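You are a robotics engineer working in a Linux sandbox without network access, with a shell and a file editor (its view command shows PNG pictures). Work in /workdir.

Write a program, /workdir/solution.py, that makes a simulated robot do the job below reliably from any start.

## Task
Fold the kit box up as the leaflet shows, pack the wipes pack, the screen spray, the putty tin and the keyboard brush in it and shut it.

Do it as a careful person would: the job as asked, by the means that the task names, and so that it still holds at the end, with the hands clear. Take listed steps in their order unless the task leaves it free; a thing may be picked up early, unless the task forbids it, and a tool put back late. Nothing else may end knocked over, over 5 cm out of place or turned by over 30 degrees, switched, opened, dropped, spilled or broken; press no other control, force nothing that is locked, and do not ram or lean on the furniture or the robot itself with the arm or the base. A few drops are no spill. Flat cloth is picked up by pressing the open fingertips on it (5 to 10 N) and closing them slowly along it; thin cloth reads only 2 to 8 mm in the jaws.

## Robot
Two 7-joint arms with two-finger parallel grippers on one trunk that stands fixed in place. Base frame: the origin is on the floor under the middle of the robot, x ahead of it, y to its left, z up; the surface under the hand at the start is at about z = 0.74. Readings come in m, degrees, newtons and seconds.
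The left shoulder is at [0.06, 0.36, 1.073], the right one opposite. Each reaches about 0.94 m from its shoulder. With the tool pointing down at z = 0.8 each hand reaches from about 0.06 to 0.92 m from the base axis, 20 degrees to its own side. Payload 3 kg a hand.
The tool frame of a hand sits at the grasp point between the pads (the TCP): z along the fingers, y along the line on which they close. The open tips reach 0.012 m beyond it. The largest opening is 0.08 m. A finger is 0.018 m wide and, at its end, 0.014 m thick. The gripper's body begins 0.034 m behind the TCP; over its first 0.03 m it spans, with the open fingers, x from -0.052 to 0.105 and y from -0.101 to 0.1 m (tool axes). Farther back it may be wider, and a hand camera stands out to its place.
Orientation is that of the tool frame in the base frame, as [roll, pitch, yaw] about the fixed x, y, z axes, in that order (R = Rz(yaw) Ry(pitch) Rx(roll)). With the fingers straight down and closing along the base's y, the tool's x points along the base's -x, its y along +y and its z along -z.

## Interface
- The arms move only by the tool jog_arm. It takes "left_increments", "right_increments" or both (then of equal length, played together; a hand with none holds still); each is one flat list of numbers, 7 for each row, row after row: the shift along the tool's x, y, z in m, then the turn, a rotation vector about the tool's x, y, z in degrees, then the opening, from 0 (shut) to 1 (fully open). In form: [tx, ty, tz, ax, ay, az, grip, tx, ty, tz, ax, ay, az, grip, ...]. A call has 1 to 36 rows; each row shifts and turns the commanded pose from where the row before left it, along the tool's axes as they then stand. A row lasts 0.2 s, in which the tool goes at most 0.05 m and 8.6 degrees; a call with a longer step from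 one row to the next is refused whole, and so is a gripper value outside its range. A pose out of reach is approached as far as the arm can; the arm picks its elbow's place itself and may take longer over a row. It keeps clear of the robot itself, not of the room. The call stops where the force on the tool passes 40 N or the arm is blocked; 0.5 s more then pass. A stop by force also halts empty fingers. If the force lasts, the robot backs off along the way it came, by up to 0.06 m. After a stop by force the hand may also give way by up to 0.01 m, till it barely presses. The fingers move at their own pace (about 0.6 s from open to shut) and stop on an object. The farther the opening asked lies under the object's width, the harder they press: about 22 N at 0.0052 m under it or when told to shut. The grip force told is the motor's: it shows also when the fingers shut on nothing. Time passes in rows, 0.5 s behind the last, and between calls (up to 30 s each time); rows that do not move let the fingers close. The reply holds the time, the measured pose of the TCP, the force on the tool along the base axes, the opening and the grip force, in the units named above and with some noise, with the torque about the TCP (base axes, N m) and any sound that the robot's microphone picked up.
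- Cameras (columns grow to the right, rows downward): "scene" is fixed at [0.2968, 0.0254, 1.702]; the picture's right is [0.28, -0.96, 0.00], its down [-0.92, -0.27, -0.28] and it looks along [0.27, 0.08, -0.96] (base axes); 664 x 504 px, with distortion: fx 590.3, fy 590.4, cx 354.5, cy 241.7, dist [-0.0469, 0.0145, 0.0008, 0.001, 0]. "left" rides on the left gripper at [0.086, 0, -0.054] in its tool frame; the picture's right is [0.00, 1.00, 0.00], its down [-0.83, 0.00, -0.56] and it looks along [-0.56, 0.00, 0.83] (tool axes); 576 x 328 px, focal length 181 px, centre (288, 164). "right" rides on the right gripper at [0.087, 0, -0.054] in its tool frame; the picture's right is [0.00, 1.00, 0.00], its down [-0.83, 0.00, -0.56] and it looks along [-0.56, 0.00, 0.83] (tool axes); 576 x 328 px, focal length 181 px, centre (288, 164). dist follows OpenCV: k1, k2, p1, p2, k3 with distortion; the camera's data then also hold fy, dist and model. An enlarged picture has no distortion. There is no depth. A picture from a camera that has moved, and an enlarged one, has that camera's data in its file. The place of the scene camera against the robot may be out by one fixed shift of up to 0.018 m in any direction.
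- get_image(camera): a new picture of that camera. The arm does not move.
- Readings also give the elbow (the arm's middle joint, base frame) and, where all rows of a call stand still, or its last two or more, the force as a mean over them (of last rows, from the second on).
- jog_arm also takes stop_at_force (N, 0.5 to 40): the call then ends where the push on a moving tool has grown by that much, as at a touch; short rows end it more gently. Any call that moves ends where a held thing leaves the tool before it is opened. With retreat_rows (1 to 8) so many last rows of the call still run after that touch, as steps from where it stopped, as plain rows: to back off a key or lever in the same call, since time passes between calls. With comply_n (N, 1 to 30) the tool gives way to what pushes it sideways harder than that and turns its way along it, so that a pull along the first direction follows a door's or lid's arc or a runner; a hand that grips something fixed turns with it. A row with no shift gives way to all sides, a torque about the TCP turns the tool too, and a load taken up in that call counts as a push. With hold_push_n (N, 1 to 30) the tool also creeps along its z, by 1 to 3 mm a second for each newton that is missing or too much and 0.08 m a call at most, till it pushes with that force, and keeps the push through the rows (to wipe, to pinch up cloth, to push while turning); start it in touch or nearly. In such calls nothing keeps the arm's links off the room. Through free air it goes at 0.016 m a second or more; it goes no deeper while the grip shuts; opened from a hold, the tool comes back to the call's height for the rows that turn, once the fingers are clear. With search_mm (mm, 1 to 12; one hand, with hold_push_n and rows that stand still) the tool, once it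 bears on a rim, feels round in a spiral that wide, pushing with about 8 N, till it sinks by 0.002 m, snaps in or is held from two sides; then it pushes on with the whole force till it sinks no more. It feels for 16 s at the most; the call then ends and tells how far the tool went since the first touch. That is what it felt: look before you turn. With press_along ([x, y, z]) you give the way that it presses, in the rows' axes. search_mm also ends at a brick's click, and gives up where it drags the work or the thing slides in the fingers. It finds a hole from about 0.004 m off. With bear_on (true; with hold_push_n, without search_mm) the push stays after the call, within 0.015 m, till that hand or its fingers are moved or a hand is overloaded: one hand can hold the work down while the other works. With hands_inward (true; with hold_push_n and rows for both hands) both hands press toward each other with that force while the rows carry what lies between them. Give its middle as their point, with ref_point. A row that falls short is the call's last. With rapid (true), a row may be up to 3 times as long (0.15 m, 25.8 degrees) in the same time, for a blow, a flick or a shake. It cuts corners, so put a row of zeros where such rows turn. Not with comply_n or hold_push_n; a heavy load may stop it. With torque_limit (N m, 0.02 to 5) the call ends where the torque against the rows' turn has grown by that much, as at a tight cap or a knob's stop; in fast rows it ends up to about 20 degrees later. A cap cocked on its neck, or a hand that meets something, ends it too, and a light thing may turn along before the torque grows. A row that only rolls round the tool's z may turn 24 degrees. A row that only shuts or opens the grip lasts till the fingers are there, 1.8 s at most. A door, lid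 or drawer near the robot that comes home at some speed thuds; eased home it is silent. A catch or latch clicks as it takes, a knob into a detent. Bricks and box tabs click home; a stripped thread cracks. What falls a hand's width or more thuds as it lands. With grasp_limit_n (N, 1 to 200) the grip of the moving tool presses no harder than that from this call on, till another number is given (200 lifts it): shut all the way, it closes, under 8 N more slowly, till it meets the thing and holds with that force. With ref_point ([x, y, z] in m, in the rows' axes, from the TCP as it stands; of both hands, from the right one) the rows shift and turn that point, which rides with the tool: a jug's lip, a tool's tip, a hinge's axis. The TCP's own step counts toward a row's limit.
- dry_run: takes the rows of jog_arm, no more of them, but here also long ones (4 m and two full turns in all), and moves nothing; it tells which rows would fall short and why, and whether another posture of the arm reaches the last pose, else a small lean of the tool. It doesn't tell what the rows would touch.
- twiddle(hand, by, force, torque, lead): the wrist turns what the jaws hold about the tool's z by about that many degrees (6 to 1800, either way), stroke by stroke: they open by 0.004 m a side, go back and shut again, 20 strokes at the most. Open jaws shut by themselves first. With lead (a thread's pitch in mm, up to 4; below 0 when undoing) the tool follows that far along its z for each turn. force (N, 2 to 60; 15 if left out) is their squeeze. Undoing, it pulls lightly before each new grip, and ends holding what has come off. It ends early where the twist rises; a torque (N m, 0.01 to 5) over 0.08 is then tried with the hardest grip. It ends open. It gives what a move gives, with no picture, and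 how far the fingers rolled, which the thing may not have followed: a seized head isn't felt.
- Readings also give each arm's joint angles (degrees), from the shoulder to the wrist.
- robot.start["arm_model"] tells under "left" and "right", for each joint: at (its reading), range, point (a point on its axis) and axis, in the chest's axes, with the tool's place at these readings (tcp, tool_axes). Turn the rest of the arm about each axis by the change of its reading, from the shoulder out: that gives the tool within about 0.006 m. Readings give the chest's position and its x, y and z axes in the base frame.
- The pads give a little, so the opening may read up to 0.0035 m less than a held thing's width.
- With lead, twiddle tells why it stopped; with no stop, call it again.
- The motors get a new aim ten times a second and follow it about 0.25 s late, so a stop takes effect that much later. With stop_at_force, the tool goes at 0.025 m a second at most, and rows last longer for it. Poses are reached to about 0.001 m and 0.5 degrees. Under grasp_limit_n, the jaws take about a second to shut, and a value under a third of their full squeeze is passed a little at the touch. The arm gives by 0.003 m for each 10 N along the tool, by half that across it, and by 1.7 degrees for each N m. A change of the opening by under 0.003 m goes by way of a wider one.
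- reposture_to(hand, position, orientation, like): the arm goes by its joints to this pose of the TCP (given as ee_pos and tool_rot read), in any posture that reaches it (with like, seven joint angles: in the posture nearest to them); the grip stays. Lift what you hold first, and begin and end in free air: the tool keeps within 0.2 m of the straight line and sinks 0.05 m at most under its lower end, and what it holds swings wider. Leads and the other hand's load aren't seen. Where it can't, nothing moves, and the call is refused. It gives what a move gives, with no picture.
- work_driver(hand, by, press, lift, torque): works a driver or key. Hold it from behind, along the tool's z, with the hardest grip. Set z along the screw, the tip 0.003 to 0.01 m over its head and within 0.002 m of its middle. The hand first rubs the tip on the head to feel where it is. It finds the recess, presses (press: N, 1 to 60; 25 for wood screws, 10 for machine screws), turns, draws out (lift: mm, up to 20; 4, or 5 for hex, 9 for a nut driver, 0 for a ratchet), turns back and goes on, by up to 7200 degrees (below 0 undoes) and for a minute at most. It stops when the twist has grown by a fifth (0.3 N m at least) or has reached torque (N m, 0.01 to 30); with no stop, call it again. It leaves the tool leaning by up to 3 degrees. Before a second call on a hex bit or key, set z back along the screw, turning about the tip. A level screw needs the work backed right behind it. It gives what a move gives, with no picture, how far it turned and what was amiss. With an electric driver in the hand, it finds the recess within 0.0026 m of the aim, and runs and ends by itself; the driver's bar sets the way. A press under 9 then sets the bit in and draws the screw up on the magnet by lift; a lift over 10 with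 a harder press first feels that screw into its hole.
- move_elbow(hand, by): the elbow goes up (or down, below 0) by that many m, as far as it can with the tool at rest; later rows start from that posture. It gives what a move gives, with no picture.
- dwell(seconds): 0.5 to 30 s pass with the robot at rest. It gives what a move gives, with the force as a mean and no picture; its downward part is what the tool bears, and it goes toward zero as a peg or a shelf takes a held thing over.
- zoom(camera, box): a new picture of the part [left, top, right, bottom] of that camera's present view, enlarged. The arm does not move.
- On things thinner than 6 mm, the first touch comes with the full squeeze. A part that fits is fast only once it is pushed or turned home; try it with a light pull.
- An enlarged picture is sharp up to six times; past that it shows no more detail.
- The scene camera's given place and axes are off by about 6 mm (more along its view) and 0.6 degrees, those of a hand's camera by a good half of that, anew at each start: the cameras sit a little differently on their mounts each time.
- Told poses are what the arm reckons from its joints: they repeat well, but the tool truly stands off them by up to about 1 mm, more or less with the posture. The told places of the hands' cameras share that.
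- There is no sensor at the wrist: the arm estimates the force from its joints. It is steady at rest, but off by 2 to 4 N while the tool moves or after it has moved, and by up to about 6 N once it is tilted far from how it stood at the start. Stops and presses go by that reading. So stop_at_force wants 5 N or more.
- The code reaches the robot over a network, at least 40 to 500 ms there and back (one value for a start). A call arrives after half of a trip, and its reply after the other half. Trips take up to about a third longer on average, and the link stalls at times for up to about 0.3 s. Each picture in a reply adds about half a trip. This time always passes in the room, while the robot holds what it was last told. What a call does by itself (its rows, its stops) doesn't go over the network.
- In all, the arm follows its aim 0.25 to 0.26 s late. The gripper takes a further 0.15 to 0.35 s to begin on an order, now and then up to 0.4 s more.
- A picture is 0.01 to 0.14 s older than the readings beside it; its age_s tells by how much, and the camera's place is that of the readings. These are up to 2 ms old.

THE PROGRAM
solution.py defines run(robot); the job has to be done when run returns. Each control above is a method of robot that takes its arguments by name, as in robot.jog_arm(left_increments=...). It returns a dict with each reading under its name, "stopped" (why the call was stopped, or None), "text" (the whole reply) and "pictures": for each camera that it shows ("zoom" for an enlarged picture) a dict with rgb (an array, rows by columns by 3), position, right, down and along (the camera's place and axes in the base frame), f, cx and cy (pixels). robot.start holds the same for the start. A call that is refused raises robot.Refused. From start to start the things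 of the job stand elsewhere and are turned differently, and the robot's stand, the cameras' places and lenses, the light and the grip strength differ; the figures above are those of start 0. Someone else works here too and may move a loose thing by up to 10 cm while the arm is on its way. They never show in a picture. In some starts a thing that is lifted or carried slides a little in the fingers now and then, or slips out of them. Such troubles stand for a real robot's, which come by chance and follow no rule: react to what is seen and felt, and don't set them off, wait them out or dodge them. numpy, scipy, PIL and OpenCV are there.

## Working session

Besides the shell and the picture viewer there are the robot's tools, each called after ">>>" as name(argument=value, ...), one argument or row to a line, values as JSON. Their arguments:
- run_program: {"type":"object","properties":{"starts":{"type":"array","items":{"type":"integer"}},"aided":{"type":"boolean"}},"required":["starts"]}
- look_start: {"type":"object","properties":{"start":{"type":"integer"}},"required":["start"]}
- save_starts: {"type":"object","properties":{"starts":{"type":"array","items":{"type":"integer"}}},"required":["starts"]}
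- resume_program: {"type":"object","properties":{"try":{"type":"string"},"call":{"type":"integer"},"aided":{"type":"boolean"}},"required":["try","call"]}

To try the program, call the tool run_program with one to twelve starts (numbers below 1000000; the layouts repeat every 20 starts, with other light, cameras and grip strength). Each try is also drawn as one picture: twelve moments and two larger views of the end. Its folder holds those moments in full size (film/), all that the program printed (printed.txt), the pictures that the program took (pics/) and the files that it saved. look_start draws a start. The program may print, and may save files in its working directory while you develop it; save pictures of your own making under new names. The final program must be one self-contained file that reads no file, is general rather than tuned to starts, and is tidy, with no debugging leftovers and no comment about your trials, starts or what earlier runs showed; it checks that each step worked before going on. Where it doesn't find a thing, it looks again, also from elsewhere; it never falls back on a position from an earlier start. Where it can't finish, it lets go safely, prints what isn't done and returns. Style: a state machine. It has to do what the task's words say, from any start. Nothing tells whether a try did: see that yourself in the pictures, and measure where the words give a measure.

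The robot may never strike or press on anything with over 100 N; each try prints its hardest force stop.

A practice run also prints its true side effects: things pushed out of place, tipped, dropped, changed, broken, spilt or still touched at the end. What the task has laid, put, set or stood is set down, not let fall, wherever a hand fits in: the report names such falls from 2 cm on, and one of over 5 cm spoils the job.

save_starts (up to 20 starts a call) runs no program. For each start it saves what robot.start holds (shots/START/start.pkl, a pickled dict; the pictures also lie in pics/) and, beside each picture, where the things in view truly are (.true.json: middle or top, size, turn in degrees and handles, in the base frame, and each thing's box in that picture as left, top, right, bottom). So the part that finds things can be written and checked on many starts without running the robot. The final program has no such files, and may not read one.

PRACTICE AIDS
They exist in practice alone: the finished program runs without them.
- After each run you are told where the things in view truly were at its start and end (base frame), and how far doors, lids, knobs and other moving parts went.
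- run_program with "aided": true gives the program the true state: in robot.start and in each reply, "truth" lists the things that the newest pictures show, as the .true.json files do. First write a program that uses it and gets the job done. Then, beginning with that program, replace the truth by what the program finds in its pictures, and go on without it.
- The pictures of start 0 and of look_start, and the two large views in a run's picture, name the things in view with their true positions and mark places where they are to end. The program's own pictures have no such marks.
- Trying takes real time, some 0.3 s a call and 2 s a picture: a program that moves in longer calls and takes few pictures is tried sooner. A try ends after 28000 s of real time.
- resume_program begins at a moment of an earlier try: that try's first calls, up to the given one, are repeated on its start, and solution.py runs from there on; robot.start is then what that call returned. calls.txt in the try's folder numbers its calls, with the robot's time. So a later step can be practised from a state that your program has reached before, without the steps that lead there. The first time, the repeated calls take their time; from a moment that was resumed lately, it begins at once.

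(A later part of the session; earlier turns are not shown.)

```bash
cd /workdir && sed -n 690,1079p src/e_job.py
```

```text
    def release(self):
        """Opens the hand that holds something and lifts it off."""
        hand = self.load.hand
        self.arms.grip(hand, self.load.opening)
        self.load, self.arms.carrying = None, False
        self.arms.move({hand: [self.raised(hand, 100)]}, step=20)

    def tipped(self, pose, pivot, axis, angle, share=1.0):
        """A pose carried round a level axis of the box frame; the tool turns by a share of the angle."""
        centre, axis = self.box.world(pivot), self.box.hand * self.box.axes @ axis
        return Pose(centre + rot(axis, angle) @ (pose.p - centre), rot(axis, angle * share) @ pose.R, pose.opening)

    def start_lid_flaps(self):
        """Breaks the creases of both wings and the flap: each is pinned while the tray is tipped toward it."""
        lid, arms = self.lid_hand, self.arms
        flat = [name for name in LID_FLAPS if self.box.folds[name] < 9]

        def lever(name, pin, R, opening, heel, outward, tip):
            arms.move({lid: [self.at(pin + 55 * Z, R, opening, heel)]})
            arms.spread(lid)
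            self.hold(lid, pin, R, 28, using=heel, direction=R[:, 2])
            self.carry_tray([tip(a) for a in (10, 20, 30, 40, 50)], step=25, rest=2)
            self.carry_tray([tip(a) for a in (40, 30, 21)], step=25, rest=1)
            arms.move({lid: [self.by(lid, *(3 * outward + 10 * Z)), self.by(lid, *(8 * outward + 60 * Z))]}, step=10)
            self.carry_tray([tip(a) for a in (10, 4)], step=25)
            self.carry_tray([tip(0)], step=3, rest=1)
            self.box = self.box.changed({name: 16})

        def pitched(angle):
            back = self.tipped(self.at((0, 108, 1.5), ALONG, None, 0 * TIP), (0, FLAP_Y, 1.5), -X, angle)
            pose = self.tipped(home, (0, 108, 1.5), -X, max(0.6 * angle, angle - 14))
            return pose._replace(p=pose.p + back.p - self.box.world((0, 108, 1.5)))

        def lever_wing(s, tilt, share):
            lever(f'{SIDES[s]} wing', vec(s * 94, 220, CARD), lean(s * X, tilt) @ ALONG, 60, inner_toe(-s), s * X,
                  lambda angle: self.tipped(home, (s * WING_X, 0, 1.5), s * Y, angle, share))

        def waiting():
            return self.at((0, 220, 110), ALONG, 60)

        if 'near wing' in flat:
            home = self.pinch_front_wall(waiting, 46)
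            lever_wing(-1, 8, 0.4)
            self.release()
        if set(flat) - {'near wing'}:
            home = self.pinch_front_wall(waiting)
            if 'far wing' in flat:
                lever_wing(1, 22, 0.8)
            if 'flap' in flat:
                lever('flap', vec(0, 312, CARD), lean(Y, 10) @ TOWARD_LID, 70, HEEL, Y, pitched)
            self.release()
        arms.move({lid: [self.at((0, 300, 130), TOWARD_LID)]})
        self.look(dict.fromkeys(flat, range(0, 40, 3)))
        if min(self.box.folds[name] for name in LID_FLAPS) < 8:
            raise Trouble('a wing or the flap still lies flat')
        return 'crease_lid_flaps'

    def crease_lid_flaps(self):
        """Creases the far wing and the flap till they stay square, and the near wing so that it springs out.

        That spring against the side wall is what keeps the lid shut.
        """
        front, lid, arms = self.front_hand, self.lid_hand, self.arms
        self.approach(lambda: {front: [self.at((0, 20, 100), TOWARD_FRONT, 60), self.at((0, 150, 80), TOWARD_FRONT)],
                               lid: [self.at((0, 330, 100), lean(Y, 22) @ TOWARD_LID, FULL_OPENING)]})
        self.hold(front, vec(0, 150, CARD), TOWARD_FRONT, 29)

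        def crease(name, top, reach, tilt, lowest, finger):
            def behind(fold, squeeze):
                x, z = edge_of(0, reach, fold)
                if fold >= 90 - tilt:
                    c, s = cs(fold)
                    x, z = edge_of(0, reach - 8, fold)
                    return finger(x - squeeze * s, z + squeeze * c)
                low = max(lowest, z - 8)
                return finger(x - (z - low) * math.tan(math.radians(tilt)) - squeeze, low)

            start, rest = min(self.box.folds[name], 80), 0.55 * top
            beside = behind(start - 2, -10)
            arms.move({lid: [finger(reach + 10, 60), beside._replace(p=beside.p + 8 * Z)]}, step=25)
            arms.move({lid: [beside]}, step=3)
            folding = [a for a in (start - 2, *range(25, top, 15), top) if a >= start - 2]
            arms.move({lid: [behind(a, 5 if a < 80 else 3.5) for a in folding]}, step=8,
                      rest=15 if name == 'flap' else 4)
            easing = [behind(a, -5) for a in np.linspace(top - 20, rest - 30, 4)]
            arms.move({lid: [*easing, finger(reach - 5, 62)]}, step=15)
            self.box = self.box.changed({name: rest})

        def at_wing(s):
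            R = lean(s * X, 5) @ lean(Y, 22) @ TOWARD_LID
            return lambda out, z: self.at((s * (WING_X + out), 255, z), R, FULL_OPENING, vec(0, s * 40, 12))

        def at_flap(out, z):
            return self.at((0, FLAP_Y + out, z), lean(Y, 15) @ TOWARD_LID, 40, TOE)

        for s, side in SIDES.items():
            if self.box.folds[f'{side} wing'] < CREASED[f'{side} wing']:
                crease(f'{side} wing', 170 if s > 0 else 100, 38.2, 5, 5, at_wing(s))
        if self.box.folds['flap'] < CREASED['flap']:
            crease('flap', 170, FLAP_LEN, 15, 5.5, at_flap)
        self.ease_off(front)
        arms.move({front: [self.raised(front, 100)], lid: [self.raised(lid, 110)]}, step=20)
        self.look(dict.fromkeys(LID_FLAPS, range(0, 110, 4)))
        if any(self.box.folds[name] < least for name, least in CREASED.items()):
            raise Trouble('a wing or the flap did not stay up')
        return 'raise_back_wall'

    def raise_back_wall(self):
        """Tips the tray onto its back, which creases the back wall and leaves the lid off the table."""
        front, lid, arms = self.front_hand, self.lid_hand, self.arms
        home = self.pinch_front_wall(lambda: self.at((0, 260, 130), TOWARD_LID))
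        arms.move({lid: [self.parked(lid)._replace(p=self.box.world((60, 560, 260)))]})
        poses = [self.tipped(home, (0, BACK_Y, 1.5), -X, a) for a in range(0, 91, 10)]
        poses = [pose for pose in poses if np.linalg.norm(pose.p + pose.R @ WRIST - arms.chains[front].shoulder) < 745]
        self.carry_tray(poses[1:], rest=15)
        self.carry_tray(poses[-2:0:-1])
        arms.lower(front, home, 12)
        self.release()
        self.seat_rim()
        self.expect(back=35)
        arms.move(self.watching())
        self.look({'back': range(0, 60, 3)})
        if self.box.folds['back'] < 17:
            raise Trouble('the back wall did not stay up')
        return 'pick_thing'

    def plan_grasp(self, name):
        """The best grasp of a thing where it was last seen, with a hand that reaches it if either does."""
        spot = self.spots[name]
        reach = {hand: self.reach(hand, spot.p) for hand in HANDS}
        hands = sorted((hand for hand in HANDS if reach[hand] < max(720, min(reach.values()) + 1)), key=reach.get)
        return choose_grasp(name, spot, hands, self.relief(name))

    def relief(self, name):
        """The box and all things but this one."""
        return Relief(self.box.solids() + [bulk(other, spot) for other, spot in self.spots.items() if other != name])

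    def reach(self, hand, point):
        return np.linalg.norm((point - self.arms.chains[hand].shoulder)[:2])

    def pick_thing(self):
        """Takes up the next thing, looking at it from close by until it is seen to lie still.

        One that is hemmed in even after the box was drawn away from it waits for its neighbours.
        """
        arms = self.arms
        name = min((name for name in THINGS if name not in self.packed),
                   key=lambda name: name in self.cleared and self.plan_grasp(name).tight)
        self.find_things([name])
        for _ in range(6):
            spot, (hand, pose, shift, tight) = self.spots[name], self.plan_grasp(name)
            if self.reach(hand, spot.p) > ARM_REACH:
                self.draw_nearer(hand, name)
                continue
            if tight and self.cleared.count(name) < 2 and not self.in_tray(spot.p):
                self.cleared.append(name)
                return 'clear_way'
            hover = pose._replace(p=pose.p + 55 * Z)
            if np.linalg.norm(arms.aim[hand].p - hover.p) < 6 and abs(to_rotvec(arms.aim[hand].R.T @ pose.R)[2]) < 20:
                break
            self.fly(hand, hover)
            loose = [other for other, there in self.spots.items() if not self.in_tray(there.p)]
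            if name in loose and name not in self.note_things([self.view(hand)], loose):
                self.find_things([name])
        else:
            raise Trouble(f'the {name} does not lie still')
        arms.settle(hand)
        arms.move({hand: [hover, pose._replace(p=pose.p + (50 if self.in_tray(spot.p) else 20) * Z)]}, step=20)
        if arms.lower(hand, pose) > 4:
            raise Trouble(f'a finger landed on something beside the {name}')
        width = shape(name, spot.on_edge).size[1]
        self.load = Load(hand, Pose(pose.p + shift, pose.R, 0), width + 6)
        arms.move({hand: [arms.shifted(hand, shift, width + 7)]}, step=6, rest=1)
        arms.grip(hand, 0)
        if abs(arms.opening(hand) - THINGS[name].size[2] + 1.5) < 4:
            self.topple(hand, name)
            raise Trouble(f'the {name} stood on edge')
        arms.carrying, self.facing[name] = True, 0 * X
        arms.move({hand: [self.raised(hand, 25)]}, step=10, rest=1)
        if abs(arms.opening(hand) - width + 2) > 6:
            raise Trouble(f'the {name} is not in the fingers')
        lying = pose.R.T @ spot.R
        squared = rot(Z, -wrap(math.degrees(math.atan2(lying[1, 0], lying[0, 0])), 180)) @ lying
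        self.held = (name, Spot(pose.R.T @ (spot.p - pose.p - shift) * (1, 0, 1), squared))
        return 'pack_thing'

    def topple(self, hand, name):
        """Lays a thing that stands on edge between the fingers flat, toward the side with more room."""
        arms, (_, width, thickness) = self.arms, THINGS[name].size
        across, relief = arms.aim[hand].R[:, 1] * width, self.relief(name)
        way = min(across, -across, key=lambda way: relief.crowding(bulk(name, self.spots[name]) + 0.8 * way))
        self.load = None
        arms.grip(hand, thickness + 11)
        top = arms.shifted(hand, (width - 8 - GRIP_HEIGHT) * Z)
        arms.move({hand: [top, top._replace(p=top.p + 0.85 * way)]}, step=5, stop_at_force=10)

    def clear_way(self):
        """Draws the box away from a thing that lies too close to it to be grasped."""
        self.overlook()
        self.move_box(FOR_PICKING)
        self.arms.move({self.front_hand: [self.at((0, RIM_Y, 100), ALONG)]})
        self.seat_rim()
        return 'check_packing'

    def draw_nearer(self, hand, name):
        """Sets the leaning fingertips on a thing that lies too far to be grasped and slides it closer."""
        arms, spot = self.arms, self.spots[name]
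        kind = shape(name, spot.on_edge)
        top = spot.p + spot.R @ vec(*kind.body.mean(0)[:2], kind.size[2])
        way = (arms.chains[hand].shoulder - top) * (1, 1, 0)
        excess = np.linalg.norm(way) - ARM_REACH
        R = lean(unit(way), min(25.0, 3 + excess / 3.5)) @ ALONG
        self.fly(hand, Pose(top - R @ TIP + 25 * Z, R, 0))
        arms.move({hand: [arms.shifted(hand, -20 * Z)]}, step=10, rest=1)
        if arms.press(hand, 6):
            with contextlib.suppress(Trouble):
                arms.move({hand: [arms.shifted(hand, (excess + 30) * unit(way))]}, step=5, stop_at_force=15)
        arms.move({hand: [self.raised(hand, 90)]}, step=20)
        arms.move({hand: [Pose(arms.aim[hand].p + 90 * unit(way), ALONG, FULL_OPENING)]})
        self.find_things([name])

    def fly(self, hand, goal):
        """Takes a hand to a goal, over the lid unless it is near already; the other hand makes way."""
        arms, other = self.arms, HANDS[hand == 'left']
        if np.linalg.norm(arms.aim[other].p - self.parked(other).p) > 5:
            arms.move({other: [self.raised(other, self.over_lid()), self.parked(other)]})
        if np.linalg.norm(arms.aim[hand].p - goal.p) > 35 or abs(to_rotvec(arms.aim[hand].R.T @ goal.R)[2]) > 30:
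            high = self.raised(hand, self.over_lid())
            arms.move({hand: [high, goal._replace(p=vec(*goal.p[:2], TABLE + self.over_lid() + TIP[2]))]})
            arms.spread(hand)
        arms.move({hand: [goal]}, step=30)

    def entry(self, name):
        """The x at which a thing goes down into the tray: midway between a wall and its neighbour, if it has one."""
        x, y = THINGS[name].slot
        for other in self.packed:
            if THINGS[other].slot[1] * y > 0:
                side = np.sign(x)
                return side * (SIDE_X - CARD / 2 + (side * self.in_box(other)[:, 0]).max()) / 2
        return x

    def in_box(self, name):
        """The corners of a thing, where it was last seen, in the box frame."""
        return self.box.local(bulk(name, self.spots[name]))

    def way_to_slot(self, hand, name, grip):
        """The path to over a thing's slot that keeps clearest of the lid: straight, round it or over it."""
        lifted, hover = self.raised(hand, OVER_WALLS), self.at((*THINGS[name].slot, OVER_WALLS), ALONG)
        x, y, _ = self.box.local(lifted.p)
        paths = [[lifted, hover]]
        for out in (150, 175, 200):
            paths.append([lifted, lifted._replace(p=lifted.p + max(0, out - x) * self.box.axes @ X),
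                          self.at((out, min(y, 60), OVER_WALLS), ALONG), hover])
        paths.append([self.raised(hand, self.over_lid()), self.at((*THINGS[name].slot, self.over_lid()), ALONG), hover])
        relief, points = Relief(self.box.solids()), np.concatenate([*underside(50), bulk(name, grip)])
        farthest = max(ARM_REACH - 15, self.reach(hand, lifted.p))

        def crowding(path):
            poses = self.arms.plan_rows({hand: path}, 10, 8)[hand]
            return sum(max(0, relief.crowding(pose.p + points @ pose.R.T) - 4)
                       + 5 * max(0, self.reach(hand, pose.p) - farthest) for pose in poses)

        return min(paths, key=crowding)

    def pack_thing(self):
        """Carries the thing round the lid, sees how it sits in the fingers and sets it down in its slot."""
        arms, hand, (name, grip) = self.arms, self.load.hand, self.held
        kind, self.load = THINGS[name], self.load._replace(lift=self.over_lid())
        arms.move({hand: self.way_to_slot(hand, name, grip)}, step=25, rest=1)
        arms.settle(hand)
        tool, view = arms.pose(hand), self.view(hand)
        guess = Spot(tool.p + tool.R @ grip.p, tool.R @ grip.R)
        hull, _ = patch(view, kind, OVER_WALLS, lambda point: np.linalg.norm(point - tool.p) < 60)
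        if hull is None or abs(arms.opening(hand) - kind.size[1] + 2) > 6:
            raise Trouble(f'the {name} has left the fingers')
        spot = fit_thing(view, kind, hull, guess, vec(6, 0, 1, 0, 0, 0), UP_AND_DOWN).spot
        corners = self.box.local(bulk(name, spot))
        resting = tool.p - self.box.axes @ (*corners.mean(0)[:2], corners[:, 2].min() - CARD)

        def over(x, height):
            return Pose(resting + self.box.axes @ (x, kind.slot[1], height), self.at(Z, ALONG).R)

        arms.move({hand: [over(self.entry(name), corners[:, 2].min())]})
        if arms.lower(hand, over(self.entry(name), 5), 8) > 4:
            raise Trouble(f'the {name} met something on its way down')
        arms.move({hand: [over(kind.slot[0], 5)]}, step=3)
        arms.lower(hand, over(kind.slot[0], -1), 8)
        self.release()
        self.packed.append(name)
        self.facing[name] = 3 * spot.R[:, 0]
        return 'check_packing'

    def in_place(self, name):
        corners, (near, far) = self.in_box(name), BETWEEN_WINGS
        off = abs(corners.mean(0)[:2] - THINGS[name].slot)
        return near < corners[:, 0].min() and corners[:, 0].max() < far and (off < (10, 20)).all()

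    def check_packing(self):
        """Looks into the tray; what does not lie flat in it, clear of the wings and the flap, is packed again."""
        self.overlook()
        views = [self.view(hand) for hand in HANDS]
        self.look(views=views)
        seen = {*self.note_things(views)}
        self.find_things(set(self.packed) - seen)
        placed = [name for name in THINGS if name in seen.union(self.packed) and self.in_place(name)]
        astray, self.packed = set(self.packed) - set(placed), placed
        if astray:
            raise Trouble(f"not in its place: {', '.join(astray)}")
        return 'pick_thing' if len(self.packed) < len(THINGS) else 'turn_to_shut'

    def turn_to_shut(self):
        """Draws the packed box out to where the lid hand has room behind the lid."""
        self.arms.move(self.watching(180))
        self.move_box(FOR_SHUTTING)
        return 'tuck_wing'

    def behind_lid(self, back, fold, reach, x, tilt, depth=28.0):
        """One fingertip on the lid's outer face, the other at x beside the near wing, depth mm past the lid."""
        y, z = outside(BACK_LEN, back, back + fold, reach, -depth)
        roll = math.degrees(math.asin((depth + CARD / 2) / FULL_OPENING))
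        R = rot((0, *cs(back + fold)), roll) @ lean(Y, tilt) @ TOWARD_LID
        return self.at((x, BACK_Y + y, z), R, FULL_OPENING, TOE - FULL_OPENING / 2 * Y)

    def on_lid(self, fold):
        return self.behind_lid(90, fold, 100, -85, 15, -CARD / 2)

    def tuck_wing(self):
        """One finger lifts the lid from behind and the other keeps the near wing in as it comes down."""
        lid, arms, behind = self.lid_hand, self.arms, self.behind_lid
        low, wing = min(self.box.folds['back'], 45) - 5, min(self.box.folds['near wing'], 60) - 4
        self.hold_front_wall(lambda: self.at((0, 320, 230), TOWARD_LID, FULL_OPENING), 27)
        arms.move({lid: [behind(low, 0, 190, -118, 42), behind(low, 0, 147, -118, 42)]})
        arms.spread(lid)
        self.expect(back=45, lid=18)
        raising = ((44, 1, 147, -118, 42), (58, 2, 145, -118, 45), (72, 4, 140, -118, 50), (85, 6, 135, -118, 56),
                   (87, 6, 100, -118, 56), (90, 15, 100, -118, 60), (90, 30, 100, -118, 60, 29 * cs(wing)[1]))
        arms.move({lid: [behind(*stage) for stage in raising]}, step=25, rest=1)
        arms.settle(lid)
        try:
            arc = [(-WING_X - 29 * cs(a)[0] + extra, 29 * cs(a)[1])
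                   for a, extra in zip(np.linspace(wing, 90, 5), np.linspace(-2, 3.5, 5))]
            arms.move({lid: [behind(90, 30, 100, x, 60, depth) for x, depth in arc]}, step=6, rest=1)
            lowering = [behind(90, fold, 100, -71, 90 - fold) for fold in (45, 55, 64)]
            arms.move({lid: lowering}, step=10, stop_at_force=12)
        except Trouble:
            arms.move({lid: [self.by(lid, -50, 0, 0)]}, step=10)
            raise
        self.expect(back=90, lid=64, near_wing=90)
        arms.move({lid: [behind(90, 64, 100, -85, 25, depth) for depth in (15, -CARD / 2)]}, step=10)
        arms.move({self.front_hand: [self.tucking(-67, 65), self.tucking(-90, 65)]}, step=5)
        return 'shut_lid'

    def reach_lid(self):
        """Brings both hands back to a lid that has stayed half shut."""
        front, lid = self.front_hand, self.lid_hand
        self.approach(lambda: {front: [self.tucking(-130, 120)], lid: [self.on_lid(30)]})
        self.arms.move({front: [self.tucking(-100, 64)], lid: [self.on_lid(fold) for fold in (45, 55, 65)]}, step=10)
        return 'shut_lid'

    def tucking(self, y, z):
        return self.at((0, y, z), LEANING_OUT, FULL_OPENING, TOE)

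    def shut_lid(self):
        """Presses the lid down while the other hand steers the flap in behind the front wall."""
        front, lid, arms = self.front_hand, self.lid_hand, self.arms
        arms.settle(lid)
        arms.move({lid: [self.on_lid(71)]}, step=5, stop_at_force=18)
        arms.move({front: [self.tucking(-68, 64)]}, step=4, rest=1)
        arms.move({lid: [self.on_lid(75), self.on_lid(80)]}, step=5, stop_at_force=18)
        arms.move({front: [self.tucking(-95, 70), self.tucking(-130, 120)]}, step=15)
        arms.move({lid: [self.on_lid(85), self.on_lid(90)]}, step=5, stop_at_force=18)
        self.expect(lid=90)
        arms.move({lid: [self.by(lid, 0, 0, -2)]}, step=2, rest=20)
        arms.move({lid: [self.by(lid, 0, 0, 12)]}, step=4)
        arms.move({lid: [self.raised(lid, 110), *self.watching()[lid]]})
        self.seat_rim()
        return 'check_lid'

    def check_lid(self):
        """Sees that the lid has stayed down, with both wings inside."""
        self.arms.move({hand: [self.raised(hand, 120)] + path for hand, path in self.watching().items()})
        self.look({'lid': range(30, 93, 3), 'back': range(30, 93, 3), **dict.fromkeys(WINGS, range(0, 100, 15))})
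        if min(self.box.folds[name] for name in ['back', 'lid'] + WINGS) < 80:
            raise Trouble('the lid is not shut')
        return 'done'


def run(robot):
    Job(robot).run()
```

```bash
cd /workdir && sed -n 326,420p src/e_job.py; cat src/c_arms.py; cat tmp/x3.py; cat dev/rec.py
```

```text
        """After a trouble, finds the box again and measures the folds that may have changed."""
        unsure = UNSURE.get(self.troubled, [])

        def find():
            self.overlook(self.over_lid(self.box.changed(LID_SPRUNG)) if unsure == LID_FOLDS else None)
            views = [self.view(hand) for hand in HANDS]
            guesses = [self.box, self.box.changed(LID_SPRUNG)] if unsure == LID_FOLDS else [self.box]
            self.box = max((climb(views, guess, unsure) for guess in guesses), key=lambda box: cover(views, box))
            self.look(dict.fromkeys(unsure, range(0, 101, 4)), views)

        try:
            find()
        except Trouble:
            self.arms.move({hand: [self.parked(hand)] for hand in HANDS})
            scene = self.view('scene')
            self.box = climb([scene], search_box(scene, self.box.folds, self.box.hand), unsure)
            find()
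        if unsure == LID_FOLDS:
            return 'reach_lid' if self.box.folds['back'] > 70 else 'check_packing'
        return GO_BACK.get(self.troubled, self.troubled)

    def place_blank(self):
        """Pushes the blank by its edges, until both hands have room to work on it."""
        if self.troubled:
            self.note_things([self.view(camera) for camera in self.cameras])
        for _ in range(4):
            goal = self.best_place(FOR_FOLDING)
            if goal is None:
                break
            x, y, _ = self.box.local(goal.origin)
            if y > 15:
                self.push_blank(self.front_hand, vec(0, -190, 0), -90, y)
            elif y < -15:
                self.push_blank(self.lid_hand, vec(0, FLAP_Y + FLAP_LEN, 0), 90, -y)
            else:
                self.push_blank(self.side_hands()[-1], vec(-SIDE_X - SIDE_LEN, 40, 0), 180, x)
        return 'start_side_walls'

    def push_blank(self, hand, edge, heading, distance):
        """Pushes with both fingertips on an edge of the blank that faces this heading."""
        arms, outward = self.arms, vec(*cs(heading), 0)

        def toes(z, gap):
            return self.at(edge + gap * outward + z * Z, upright(heading), FULL_OPENING, TOE)

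        self.approach(lambda: {**self.watching(apart=240), hand: [toes(50, 7)]})
        floor = self.skim(hand, toes)
        arms.move({hand: [toes(floor, -distance)]}, step=6, rest=1)
        arms.move({hand: [toes(floor + 3, 6 - distance), toes(70, 6 - distance)]}, step=15)
        self.box = self.box.changed(dict(zip('xy', self.box.world(-distance * outward))))
        arms.move(self.watching())
        self.look()

    def start_side_walls(self):
        """Breaks the two side creases, so that both walls stand off the table."""
        for _ in range(4):
            flat = [s for s, side in SIDES.items() if self.box.folds[f'{side} wall'] < 7]
            if not flat:
                return 'fold_side_walls'
            self.lever_side_wall(flat[0])
        raise Trouble('a side wall still lies flat')

    def lever_side_wall(self, s):
        """One hand pins the wall on side s while the other lifts the blank by the opposite edge."""
        arms, pinning, lifting = self.arms, self.side_hands()[s], self.side_hands()[-s]
        pin, pin_R = vec(s * 98, 24 * self.stagger(pinning), CARD), lean(s * X, 20 if s > 0 else 8) @ ALONG
        y = 24 * self.stagger(lifting)
        edge, height = edge_of(SIDE_X, SIDE_LEN, self.box.folds[f'{SIDES[-s]} wall'])
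        self.approach(lambda: self.abreast({
            pinning: self.at(pin + 55 * Z, pin_R, FULL_OPENING, inner_toe(-s)),
            lifting: self.at((-s * 98, y, max(55, height + 25)), ALONG, 60, inner_toe(-s))}))
        contact = inner_toe(-s) - (min(height, 25) if height > 6 else 0) * Z

        def beside(z, gap=6.0):
            return self.at((-s * (edge + gap), y, z), ALONG, None, inner_toe(-s))

        arms.move({lifting: [beside(height + 18)]})
        if height <= 6:
            floor = self.skim(lifting, beside)
        else:
            floor = max(2.5, height - 25)
            arms.move({lifting: [beside(floor)]}, step=15)
            arms.move({lifting: [beside(floor, -3)]}, step=3)
        self.hold(pinning, pin, pin_R, 24, using=inner_toe(-s), direction=pin_R[:, 2])
        if not arms.press(lifting, 10, 14, self.box.axes @ (s * X), give=0.45):
            raise Trouble('the lifting hand found no edge')
        crease = vec(s * SIDE_X, y, floor)
        spoke = self.box.local(arms.aim[lifting].p) + ALONG @ contact - crease

        def lifted(angle, slack=0.0):
            point = crease + rot(s * Y, angle) @ (spoke + slack * unit(spoke))
            return self.at(point, lean(X, angle / 5 if s < 0 else 0) @ ALONG, None, contact)

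        arms.move({lifting: [lifted(a) for a in (1.5, *range(4, 49, 3))]}, step=12, rest=3)
        arms.move({lifting: [lifted(a) for a in (40, 34, 28, 22, 17)] + [lifted(13, 5), lifted(8, 9)]}, step=12)


# -------------------------------------------------------------------------------------- arms

Pose = namedtuple('Pose', 'p R opening', defaults=(None, None, None))
TIP = vec(0, 0, 12)
FINGER_WIDTH, FINGER_THICKNESS, FULL_OPENING = 17.2, 14.3, 80.0
ELBOW_OUT = 50.0
ROWS = 36


class Chain:
    """The kinematics of one arm."""

    def __init__(self, hand, start):
        model = start['arm_model'][hand]
        self.side = 1 if hand == 'left' else -1
        self.chest = (np.array(start['chest axes']).T, np.array(start['chest position']) * 1000)
        self.joints = list(zip(np.array(model['axis']), np.array(model['point']) * 1000, model['at']))
        self.tool = (np.array(model['tcp']) * 1000, np.array(model['tool_axes']).T)
        self.limits = np.array(model['range']).T
        self.shoulder = self.forward(model['at'])[1][0]

    def forward(self, angles):
        """The tool's pose, and a point on and the direction of each joint's axis."""
        R, p = self.chest
        points, axes = [], []
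        for (axis, point, reading), angle in zip(self.joints, angles):
            points.append(R @ point + p)
            axes.append(R @ axis)
            turn = rot(axis, angle - reading)
            R, p = R @ turn, p + R @ (point - turn @ point)
        return Pose(R @ self.tool[0] + p, R @ self.tool[1]), points, axes

    def elbow_circle(self, points):
        """How far the elbow is swung outward from its highest place, and the rise of its circle."""
        line = unit(points[4] - points[0])
        up = unit(Z - line * line[2])
        high, out = (points[3] - points[0]) @ up, (points[3] - points[0]) @ np.cross(up, line) * self.side
        return math.degrees(math.atan2(out, high)), math.hypot(out, high) * up[2]

    def off_the_trunk(self, pose):
        """The pose, moved out if the arm would have to fold up against the trunk for it."""
        outward = (pose.p - self.shoulder) * (1, 1, 0)
        return pose._replace(p=pose.p + unit(outward) * max(0, 375 - np.linalg.norm(outward)))

    def solve(self, pose):
        """Joint angles for a pose with the elbow swung out."""
        def misses(angles):
            tool, points, _ = self.forward(angles)
            return np.r_[tool.p - pose.p, 2 * to_rotvec(pose.R.T @ tool.R),
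                         0.2 * (self.elbow_circle(points)[0] - ELBOW_OUT)]

        heading = wrap(math.degrees(math.atan2(-pose.R[1, 0], -pose.R[0, 0])) * self.side + 90) - 90
        low, high = self.limits[0] + 4, self.limits[1] - 4
        low[1] = 8
        guess = np.clip([-40, ELBOW_OUT, 75, 130, -ELBOW_OUT, 50, 5 + ELBOW_OUT + heading], low + 1, high - 1)
        return least_squares(misses, guess, bounds=(low, high), max_nfev=40).x

    def parts(self, angles, tool, opening):
        """Capsules (two ends and a radius) that enclose the arm and its hand."""
        _, points, axes = self.forward(angles)
        shoulder, elbow, wrist = points[0], points[3], points[4]
        back, across = axes[4] * np.sign(axes[4] @ (elbow - wrist)), -axes[5]
        hand = [((0, 0, -240), (0, 0, -120), 46), ((0, 75, -64), (0, -75, -64), 31),
                ((88, 0, -56), (50, 0, -80), 19), ((-41, 0, -50), (-41, 0, -80), 16)]
        hand += [((0, s * (opening / 2 + 7), 2), (0, s * (opening / 2 + 18), -32), 13) for s in (1, -1)]
        return [(shoulder, elbow, 75), (wrist + 360 * back, wrist + 240 * back, 60),
                (wrist + 200 * back + 75 * across, wrist + 90 * across, 35),
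                (wrist - 20 * across, wrist + 80 * across, 50), (wrist, tool.p - 207 * tool.R[:, 2], 48)
                ] + [(tool.p + tool.R @ a, tool.p + tool.R @ b, radius) for a, b, radius in hand]


class Arms:
    """Moves the arms through way points given in the base frame."""

    def __init__(self, robot):
        self.robot = robot
        self.reading = robot.start
        self.chains = {hand: Chain(hand, robot.start) for hand in HANDS}
        self.aim = {hand: self.pose(hand) for hand in HANDS}
        self.clicks = 0
        self.carrying = False

    def call(self, control, **arguments):
        try:
            reply = getattr(self.robot, control)(**arguments)
        except self.robot.Refused as refusal:
            raise Trouble(f'{control} was refused: {refusal}') from refusal
        if 'left_ee_pos' in reply:
            self.reading = reply
        self.clicks += sum(line.count('click') for line in reply['text'].splitlines() if 'heard' in line)
        return reply

    def pose(self, hand):
        R = Rotation.from_euler('xyz', self.reading[f'{hand}_tool_rot'], degrees=True).as_matrix()
        return Pose(np.array(self.reading[f'{hand}_ee_pos']) * 1000, R, min(self.opening(hand), FULL_OPENING))

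    def opening(self, hand):
        return self.reading[f'{hand}_width'] * 1000

    def force(self, hand):
        return np.array(self.reading[f'{hand}_ft_force'])

    def angles(self, hand):
        return self.reading[f'{hand}_joint angles']

    def parts(self):
        return [part for hand in HANDS
                for part in self.chains[hand].parts(self.angles(hand), self.pose(hand), self.opening(hand))]

    def take_aim(self, hand):
        """Takes the measured pose as the one that further steps start from."""
        self.aim[hand] = self.pose(hand)._replace(opening=self.aim[hand].opening)

    def settle(self, hand):
        """Corrects the aim of a free hand for the drift that many relative steps add up to."""
        self.aim[hand] = self.aim[hand]._replace(p=self.pose(hand).p)

    def shifted(self, hand, shift, opening=None):
        return Pose(self.aim[hand].p + shift, None, opening)

    def plan_rows(self, paths, step, turn):
        """Cuts the paths into the same number of short steps for each hand."""
        rows = {hand: [self.aim[hand]] for hand in paths}
        for i in range(max(map(len, paths.values()))):
            legs = {}
            for hand, path in paths.items():
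                now = rows[hand][-1]
                goal = Pose(*(old if new is None else new for old, new in zip(now, path[min(i, len(path) - 1)])))
                legs[hand] = (now, goal.p - now.p, to_rotvec(now.R.T @ goal.R), goal.opening)
            count = max(math.ceil(max(np.linalg.norm(shift) / step, np.linalg.norm(spin) / turn, 1) - 1e-6)
                        for _, shift, spin, _ in legs.values())
            for hand, (now, shift, spin, opening) in legs.items():
                rows[hand] += [Pose(now.p + shift * k / count, now.R @ from_rotvec(spin * k / count), opening)
                               for k in range(1, count + 1)]
        return rows

    def move(self, paths, step=40.0, turn=8.0, rest=0, **options):
        """Plays the hands' paths together; a row goes at most step mm and turn degrees."""
        rows = {hand: poses + poses[-1:] * rest for hand, poses in self.plan_rows(paths, step, turn).items()}
        while len(next(iter(rows.values()))) > 1:
            increments = {
                f'{hand}_increments': [
                    float(value) for a, b in zip(poses, poses[1:ROWS + 1])
                    for value in (*(a.R.T @ (b.p - a.p) / 1000), *to_rotvec(a.R.T @ b.R), b.opening / FULL_OPENING)]
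                for hand, poses in rows.items()}
            reply = self.call('jog_arm', **increments, **options)
            self.aim.update({hand: poses[:ROWS + 1][-1] for hand, poses in rows.items()})
            if not reply['stopped'] and 'out of reach' not in reply['text']:
                rows = {hand: poses[ROWS:] for hand, poses in rows.items()}
                continue
            for hand in HANDS if reply['stopped'] else paths:
                self.take_aim(hand)
            if 'left the tool' not in (reply['stopped'] or '') or self.carrying:
                raise Trouble(f"a move ended early: {reply['stopped'] or 'out of reach'}")
            row = int(re.search(r'stopped in row (\d+)', reply['text']).group(1))
            rows = self.plan_rows({hand: poses[row:] for hand, poses in rows.items()}, step, turn)

    def lower(self, hand, pose, force=7):
        """Goes down to a pose, or until the hand meets something; tells how far over the pose it ended."""
        try:
            self.move({hand: [pose]}, step=4, stop_at_force=force)
        except Trouble:
            self.take_aim(hand)
        return self.aim[hand].p[2] - pose.p[2]

    def grip(self, hand, opening):
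        self.move({hand: [Pose(opening=opening)]}, rest=1)

    def swing(self, hand, pose):
        """Goes by the joints to a pose in free air, arriving with the elbow swung out."""
        angles = self.chains[hand].solve(pose)
        reply = self.call('reposture_to', hand=hand, position=(pose.p / 1000).tolist(), like=angles.tolist(),
                          orientation=Rotation.from_matrix(pose.R).as_euler('xyz', degrees=True).tolist())
        self.take_aim(hand)
        if reply['stopped']:
            raise Trouble(f"a swing ended early: {reply['stopped']}")

    def spread(self, *hands):
        """Swings the elbows of free hands out again, which keeps the two wrists apart."""
        for hand in hands or HANDS:
            self.settle(hand)
            chain, pose = self.chains[hand], self.aim[hand]
            swivel, rise = chain.elbow_circle(chain.forward(self.angles(hand))[1])
            if 4 < swivel < 0.8 * ELBOW_OUT:
                self.call('move_elbow', hand=hand, by=rise * (cs(ELBOW_OUT)[0] - cs(swivel)[0]) / 1000)
            elif swivel <= 4:
                high = pose._replace(p=vec(*pose.p[:2], max(pose.p[2], TABLE + 200)))
                with contextlib.suppress(Trouble):
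                    self.move({hand: [high]})
                self.swing(hand, chain.off_the_trunk(high))
                self.move({hand: [pose._replace(p=vec(*self.aim[hand].p[:2], pose.p[2] + 60)), pose]})

    def press(self, hand, force, travel=8.0, direction=-Z, give=0.3):
        """Goes on in a direction until the hand bears with this force; tells whether it met something."""
        idle, first = self.force(hand), self.aim[hand].p
        for _ in range(12):
            borne = (idle - self.force(hand)) @ direction
            if abs(borne - force) < max(1.5, 0.12 * force):
                return True
            if borne < 2 and (self.aim[hand].p - first) @ direction > travel:
                return False
            advance = min(6.0, give * (force - borne) + (1.0 if borne < 2 else 0))
            self.move({hand: [self.shifted(hand, advance * direction)]}, step=2, rest=1)
        return (idle - self.force(hand)) @ direction > force / 2


class Drop(DevJob):
    SALT = 0
    def pack_thing(s):
        arms, hand, (name, grip) = s.arms, s.load.hand, s.held
        if not hasattr(s, 'rng'):
            s.rng = np.random.default_rng(int(abs(sum(s.robot.start['left_ee_pos']) * 1e4)) + s.SALT)
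            s.drop = {list(THINGS)[i] for i in s.rng.choice(4, 2, replace=False)}
        if name not in s.drop: return super().pack_thing()
        s.drop.remove(name); s.load = s.load._replace(lift=s.over_lid())
        poses = arms.plan_rows({hand: s.way_to_slot(hand, name, grip)}, 25, 8)[hand][1:]
        inside = [i for i, p in enumerate(poses) if (abs(s.box.local(p.p)[:2]) < (100, 100)).all()]
        i = int(s.rng.choice(inside)); w = THINGS[name].size[1] + 3
        arms.carrying = False
        arms.move({hand: poses[:i] + [p._replace(opening=w) for p in poses[i:i + 2]]}, step=25.1, rest=2)
        arms.grip(hand, 0); s.robot.get_image(camera=hand)
        t = [t for t in s.robot.truth if t['name'] == name]
        say('TROUBLE-DROP', short(name), s.box.local(poses[i].p).round(), *[(s.box.local(np.array(x['centre']) * 1000).round(), round(wrap(x['yaw'] - s.box.yaw, 180)), x['tilt']) for x in t])
        raise Trouble('dropped')


# ======================================================================= practice-only recorder
import pickle, os, copy
np.set_printoptions(precision=1, suppress=True, linewidth=200)
TN = {'kit box front wall': 'front', 'kit box wall top': 'rim', 'kit box inner wall': 'inner', 'kit box back wall': 'back', 'kit box lid': 'lid', 'kit box lid flap': 'flap'}
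def short(n): return ''.join(w[0] for w in n.split()) if ' ' in n else n[:2]
def seg_gap(a, b):
    t = np.linspace(0, 1, 12)[:, None]; A = a[0] + t * (a[1] - a[0]); B = b[0] + t * (b[1] - b[0])
    return np.linalg.norm(A[:, None] - B[None], axis=2).min() - a[2] - b[2]
PN = 'upper fore strut j6 wrist flange bar cam block fA fB'.split()
def gap_of(parts):
    n = len(parts) // 2
    t = np.linspace(0, 1, 12)[:, None]; P = np.array([a + t * (b - a) for a, b, r in parts]); r = np.array([p[2] for p in parts])
    D = np.linalg.norm(P[:n, None, :, None] - P[None, n:, None], axis=-1).min((2, 3)) - r[:n, None] - r[n:]
    i, j = np.unravel_index(D.argmin(), D.shape)
    return D[i, j], PN[i], PN[j]
class Rec:
    def __init__(s, robot):
        s.r = robot; s.start = robot.start; s.Refused = robot.Refused; s.truth = []; s.n = 0; s.job = None; s.calls = []; s.gap = (999,); s.verbose = False; s.fmax = 0
    def __getattr__(s, name):
        def f(**kw):
            r = getattr(s.r, name)(**kw); s.n += 1
            if r.get('truth'): s.truth = r['truth']
            s.calls.append((name, kw, {k: v for k, v in r.items() if k != 'pictures'}))
            if 'left_ee_pos' in r and s.job:
                s.job.arms.reading = r; s.gap = min(s.gap, gap_of(s.job.arms.parts()))
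                s.fmax = max(s.fmax, *[np.linalg.norm(r[h + '_ft_force']) for h in HANDS])
            ex = [l[:170] for l in r['text'].split('\n') if any(k in l for k in ('heard', 'out of reach', 'stopped in', 'left the'))]
            if ex: say('   !', s.n, ex)
            if s.verbose and name == 'jog_arm': s.job.log('     .')
            return r
        return f
LINES = []
def say(*a): LINES.append(' '.join(map(str, a)))
def plain(o):
    if isinstance(o, tuple) and hasattr(o, '_fields'): return ('NT', type(o).__name__, [plain(v) for v in o])
    if isinstance(o, dict): return {k: plain(v) for k, v in o.items()}
    if isinstance(o, (list, tuple)): return type(o)(plain(v) for v in o)
    return o
def rich(o):
    if isinstance(o, tuple) and len(o) == 3 and isinstance(o[0], str) and o[0] == 'NT': return globals()[o[1]](*[rich(v) for v in o[2]])
    if isinstance(o, dict): return {k: rich(v) for k, v in o.items()}
    if isinstance(o, (list, tuple)): return type(o)(rich(v) for v in o)
    return o
class DevJob(Job):
    def __init__(s, robot):
        rec = Rec(robot); super().__init__(rec); rec.job = s; s.looks = []; s.snaps = {}; s.views = []; s.trail = []
    def true_state(s):
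        out = {}
        for t in s.robot.truth:
            n = t['name']
            if n == 'kit box': out['pose'] = (np.array(t['centre']) * 1000, t['yaw'], t['tilt'])
            elif 'now' in t:
                if n in TN: out[TN[n]] = t['now']
                else:
                    w = n.split()[2:]; far = (w[0] == 'right') == (s.box.hand > 0)
                    out[('far ' if far else 'near ') + ' '.join(w[1:]).replace('side', 'wall').replace('lid wing', 'wing')] = t['now']
        return out
    def log(s, tag):
        a = s.arms; out = f"{tag} #{s.robot.n} t={a.reading['t']:.0f}"
        if s.box is None: return say(out)
        for h, k in ((s.front_hand, 'F'), (s.lid_hand, 'D')):
            out += f" {k}{np.round(s.box.local(a.pose(h).p))}{np.round(np.array(a.reading[h + '_ft_force']) @ s.box.axes)}w{a.opening(h):.0f}"
        out = out.replace('. ', ' ').replace('.]', ']').replace('  ', ' ').replace('  ', ' ').replace('[ ', '[')
        T = s.true_state(); p = T.pop('pose', None)
        say(out, ' '.join(f'{short(n)}={v:.0f}' for n, v in sorted(T.items()) if abs(v) > 0.6), f'box{s.box.local(p[0])} tilt{p[2]}' if p else '')
    def view(s, camera):
        v = super().view(camera); x = (camera, {k: w for k, w in vars(v).items() if k in ('told', 'focal', 'centre', 'dist')}, np.uint8(np.clip(v.raw, 0, 255)), v.free > 0.5, s.true_state() if s.box else None)
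        s.seen = getattr(s, 'seen', []) + [x]; s.views.append((s.robot.n, x, s.robot.truth))
        return v
    def note_things(s, views, *a):
        seen = super().note_things(views, *a); T = {t['name']: t for t in s.robot.truth}
        say(f'  things #{s.robot.n}', *[f"{short(n)}{s.box.local(s.spots[n].p)[:2].round()}" + (f"e{(s.spots[n].p[:2] - np.array(T[n]['centre'][:2]) * 1000).round()}" if n in T else '') for n in seen]); return seen
    def look(s, *a, **k):
        before = s.box; s.seen = s.seen[-2:] if 'views' in k or len(a) > 1 else []
        try: return super().look(*a, **k)
        finally:
            T = {}
            for x in s.seen: T.update(x[4])
            p = T.pop('pose', None)
            s.looks.append(dict(n=s.robot.n, before=vars(before), after=vars(s.box), args=(a[:1], {}), seen=s.seen, cams={n: vars(c).copy() for n, c in s.cameras.items()}))
            say(f"  look #{s.robot.n} sh{LAST[0].share:.2f}/{LAST[0].count} at {s.box.x:.0f},{s.box.y:.0f},{s.box.yaw:.0f}", f"err{-s.box.local(p[0])[:2]} {wrap(s.box.yaw - p[1], 180):.1f}" if p else '',
                  ' '.join(f"{short(n)}={v:.0f}" + (f"/{T[n]:.0f}" if n in T else '') for n, v in s.box.folds.items() if (abs(v) > 0.6 or abs(T.get(n, 0)) > 2) and not (v == 90 and abs(T.get(n, 90) - 90) < 3)))
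    def snap(s, state):
        key = state if state not in s.snaps else f'{state}@{s.robot.n}'
        s.snaps[key] = dict(n=s.robot.n, box=s.box and dict(vars(s.box)), cameras={n: dict(vars(c)) for n, c in s.cameras.items()}, aim={h: tuple(p) for h, p in s.arms.aim.items()},
                            carrying=s.arms.carrying, clicks=s.arms.clicks, extra=plain({k: v for k, v in vars(s).items() if k in KEEP}))
    def step(s, state):
        if state == s.stop or s.fails >= s.tries: return 'done'
        s.snap(state); s.robot.gap = (999,); s.robot.fmax = 0; n0 = s.robot.n; mark = ''
        try: return getattr(s, state)()
        except Trouble as t:
            say('TROUBLE', state, t); s.log('   at'); s.fails += 1; mark = '!'
            if s.fails >= s.tries: return 'done'
            raise
        finally:
            g = s.robot.gap; sw = [round(s.arms.chains[h].elbow_circle(s.arms.chains[h].forward(s.arms.angles(h))[1])[0]) for h in HANDS]
            say(f"== {state} #{n0}-{s.robot.n} t={s.arms.reading['t']:.0f} gap {g[0]:.0f}{g[1:]} fmax {s.robot.fmax:.0f} sw{sw}")
            s.trail.append(short(state.replace('_', ' ')) + f'{n0}' + mark + (f'(gap{g[0]:.0f})' if g[0] < 20 else '') + (f'(f{s.robot.fmax:.0f})' if s.robot.fmax > 38 else ''))
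    def save(s):
        pickle.dump(dict(snaps=s.snaps, calls=s.robot.calls, looks=s.looks, views=s.views, start={k: v for k, v in s.robot.start.items() if k != 'pictures'}), open('rec.pkl', 'wb'))
        open('log.txt', 'w').write('\n'.join(LINES) + '\n')
    def restore(s, folder, state):
        v = pickle.load(open(f'/workdir/runs/{folder}/rec.pkl', 'rb'))['snaps'][state]; b = v['box']
        s.box = Box(b['x'], b['y'], b['yaw'], b['hand'], b['folds']); s.robot.n = v['n']
        for n, c in v['cameras'].items(): vars(s.cameras[n]).update(c)
        s.arms.aim = {h: Pose(*p) for h, p in v['aim'].items()}; vars(s).update(rich(v['extra'])); s.arms.carrying = v.get('carrying', False); s.arms.clicks = v.get('clicks', 0)
KEEP = ('front_hand', 'lid_hand', 'table', 'spots', 'packed', 'holding', 'farthest', 'load', 'held', 'facing', 'cleared', 'troubled')
LAST = [None]; _fit = fit_box
def fit_box(*a, **k):
    LAST[0] = _fit(*a, **k); return LAST[0]
def practice(robot, resume=None, state='survey', stop=None, tries=1, verbose=False, cls=None, loud=False, then=None):
    if resume and 'arm_model' not in robot.start:
        robot.start['arm_model'] = pickle.load(open(f'/workdir/runs/{resume}/rec.pkl', 'rb'))['start']['arm_model']
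    job = (cls or DevJob)(robot); job.robot.verbose = verbose; job.stop = stop; job.tries = tries; job.fails = 0
    if resume: job.restore(resume, state)
    try: job.run(then or state.split('@')[0])
    finally:
        job.snap('end'); job.save()
        print('\n'.join(l for l in LINES if loud or l.startswith('TROUBLE'))); print(' '.join(job.trail))
    return job
```

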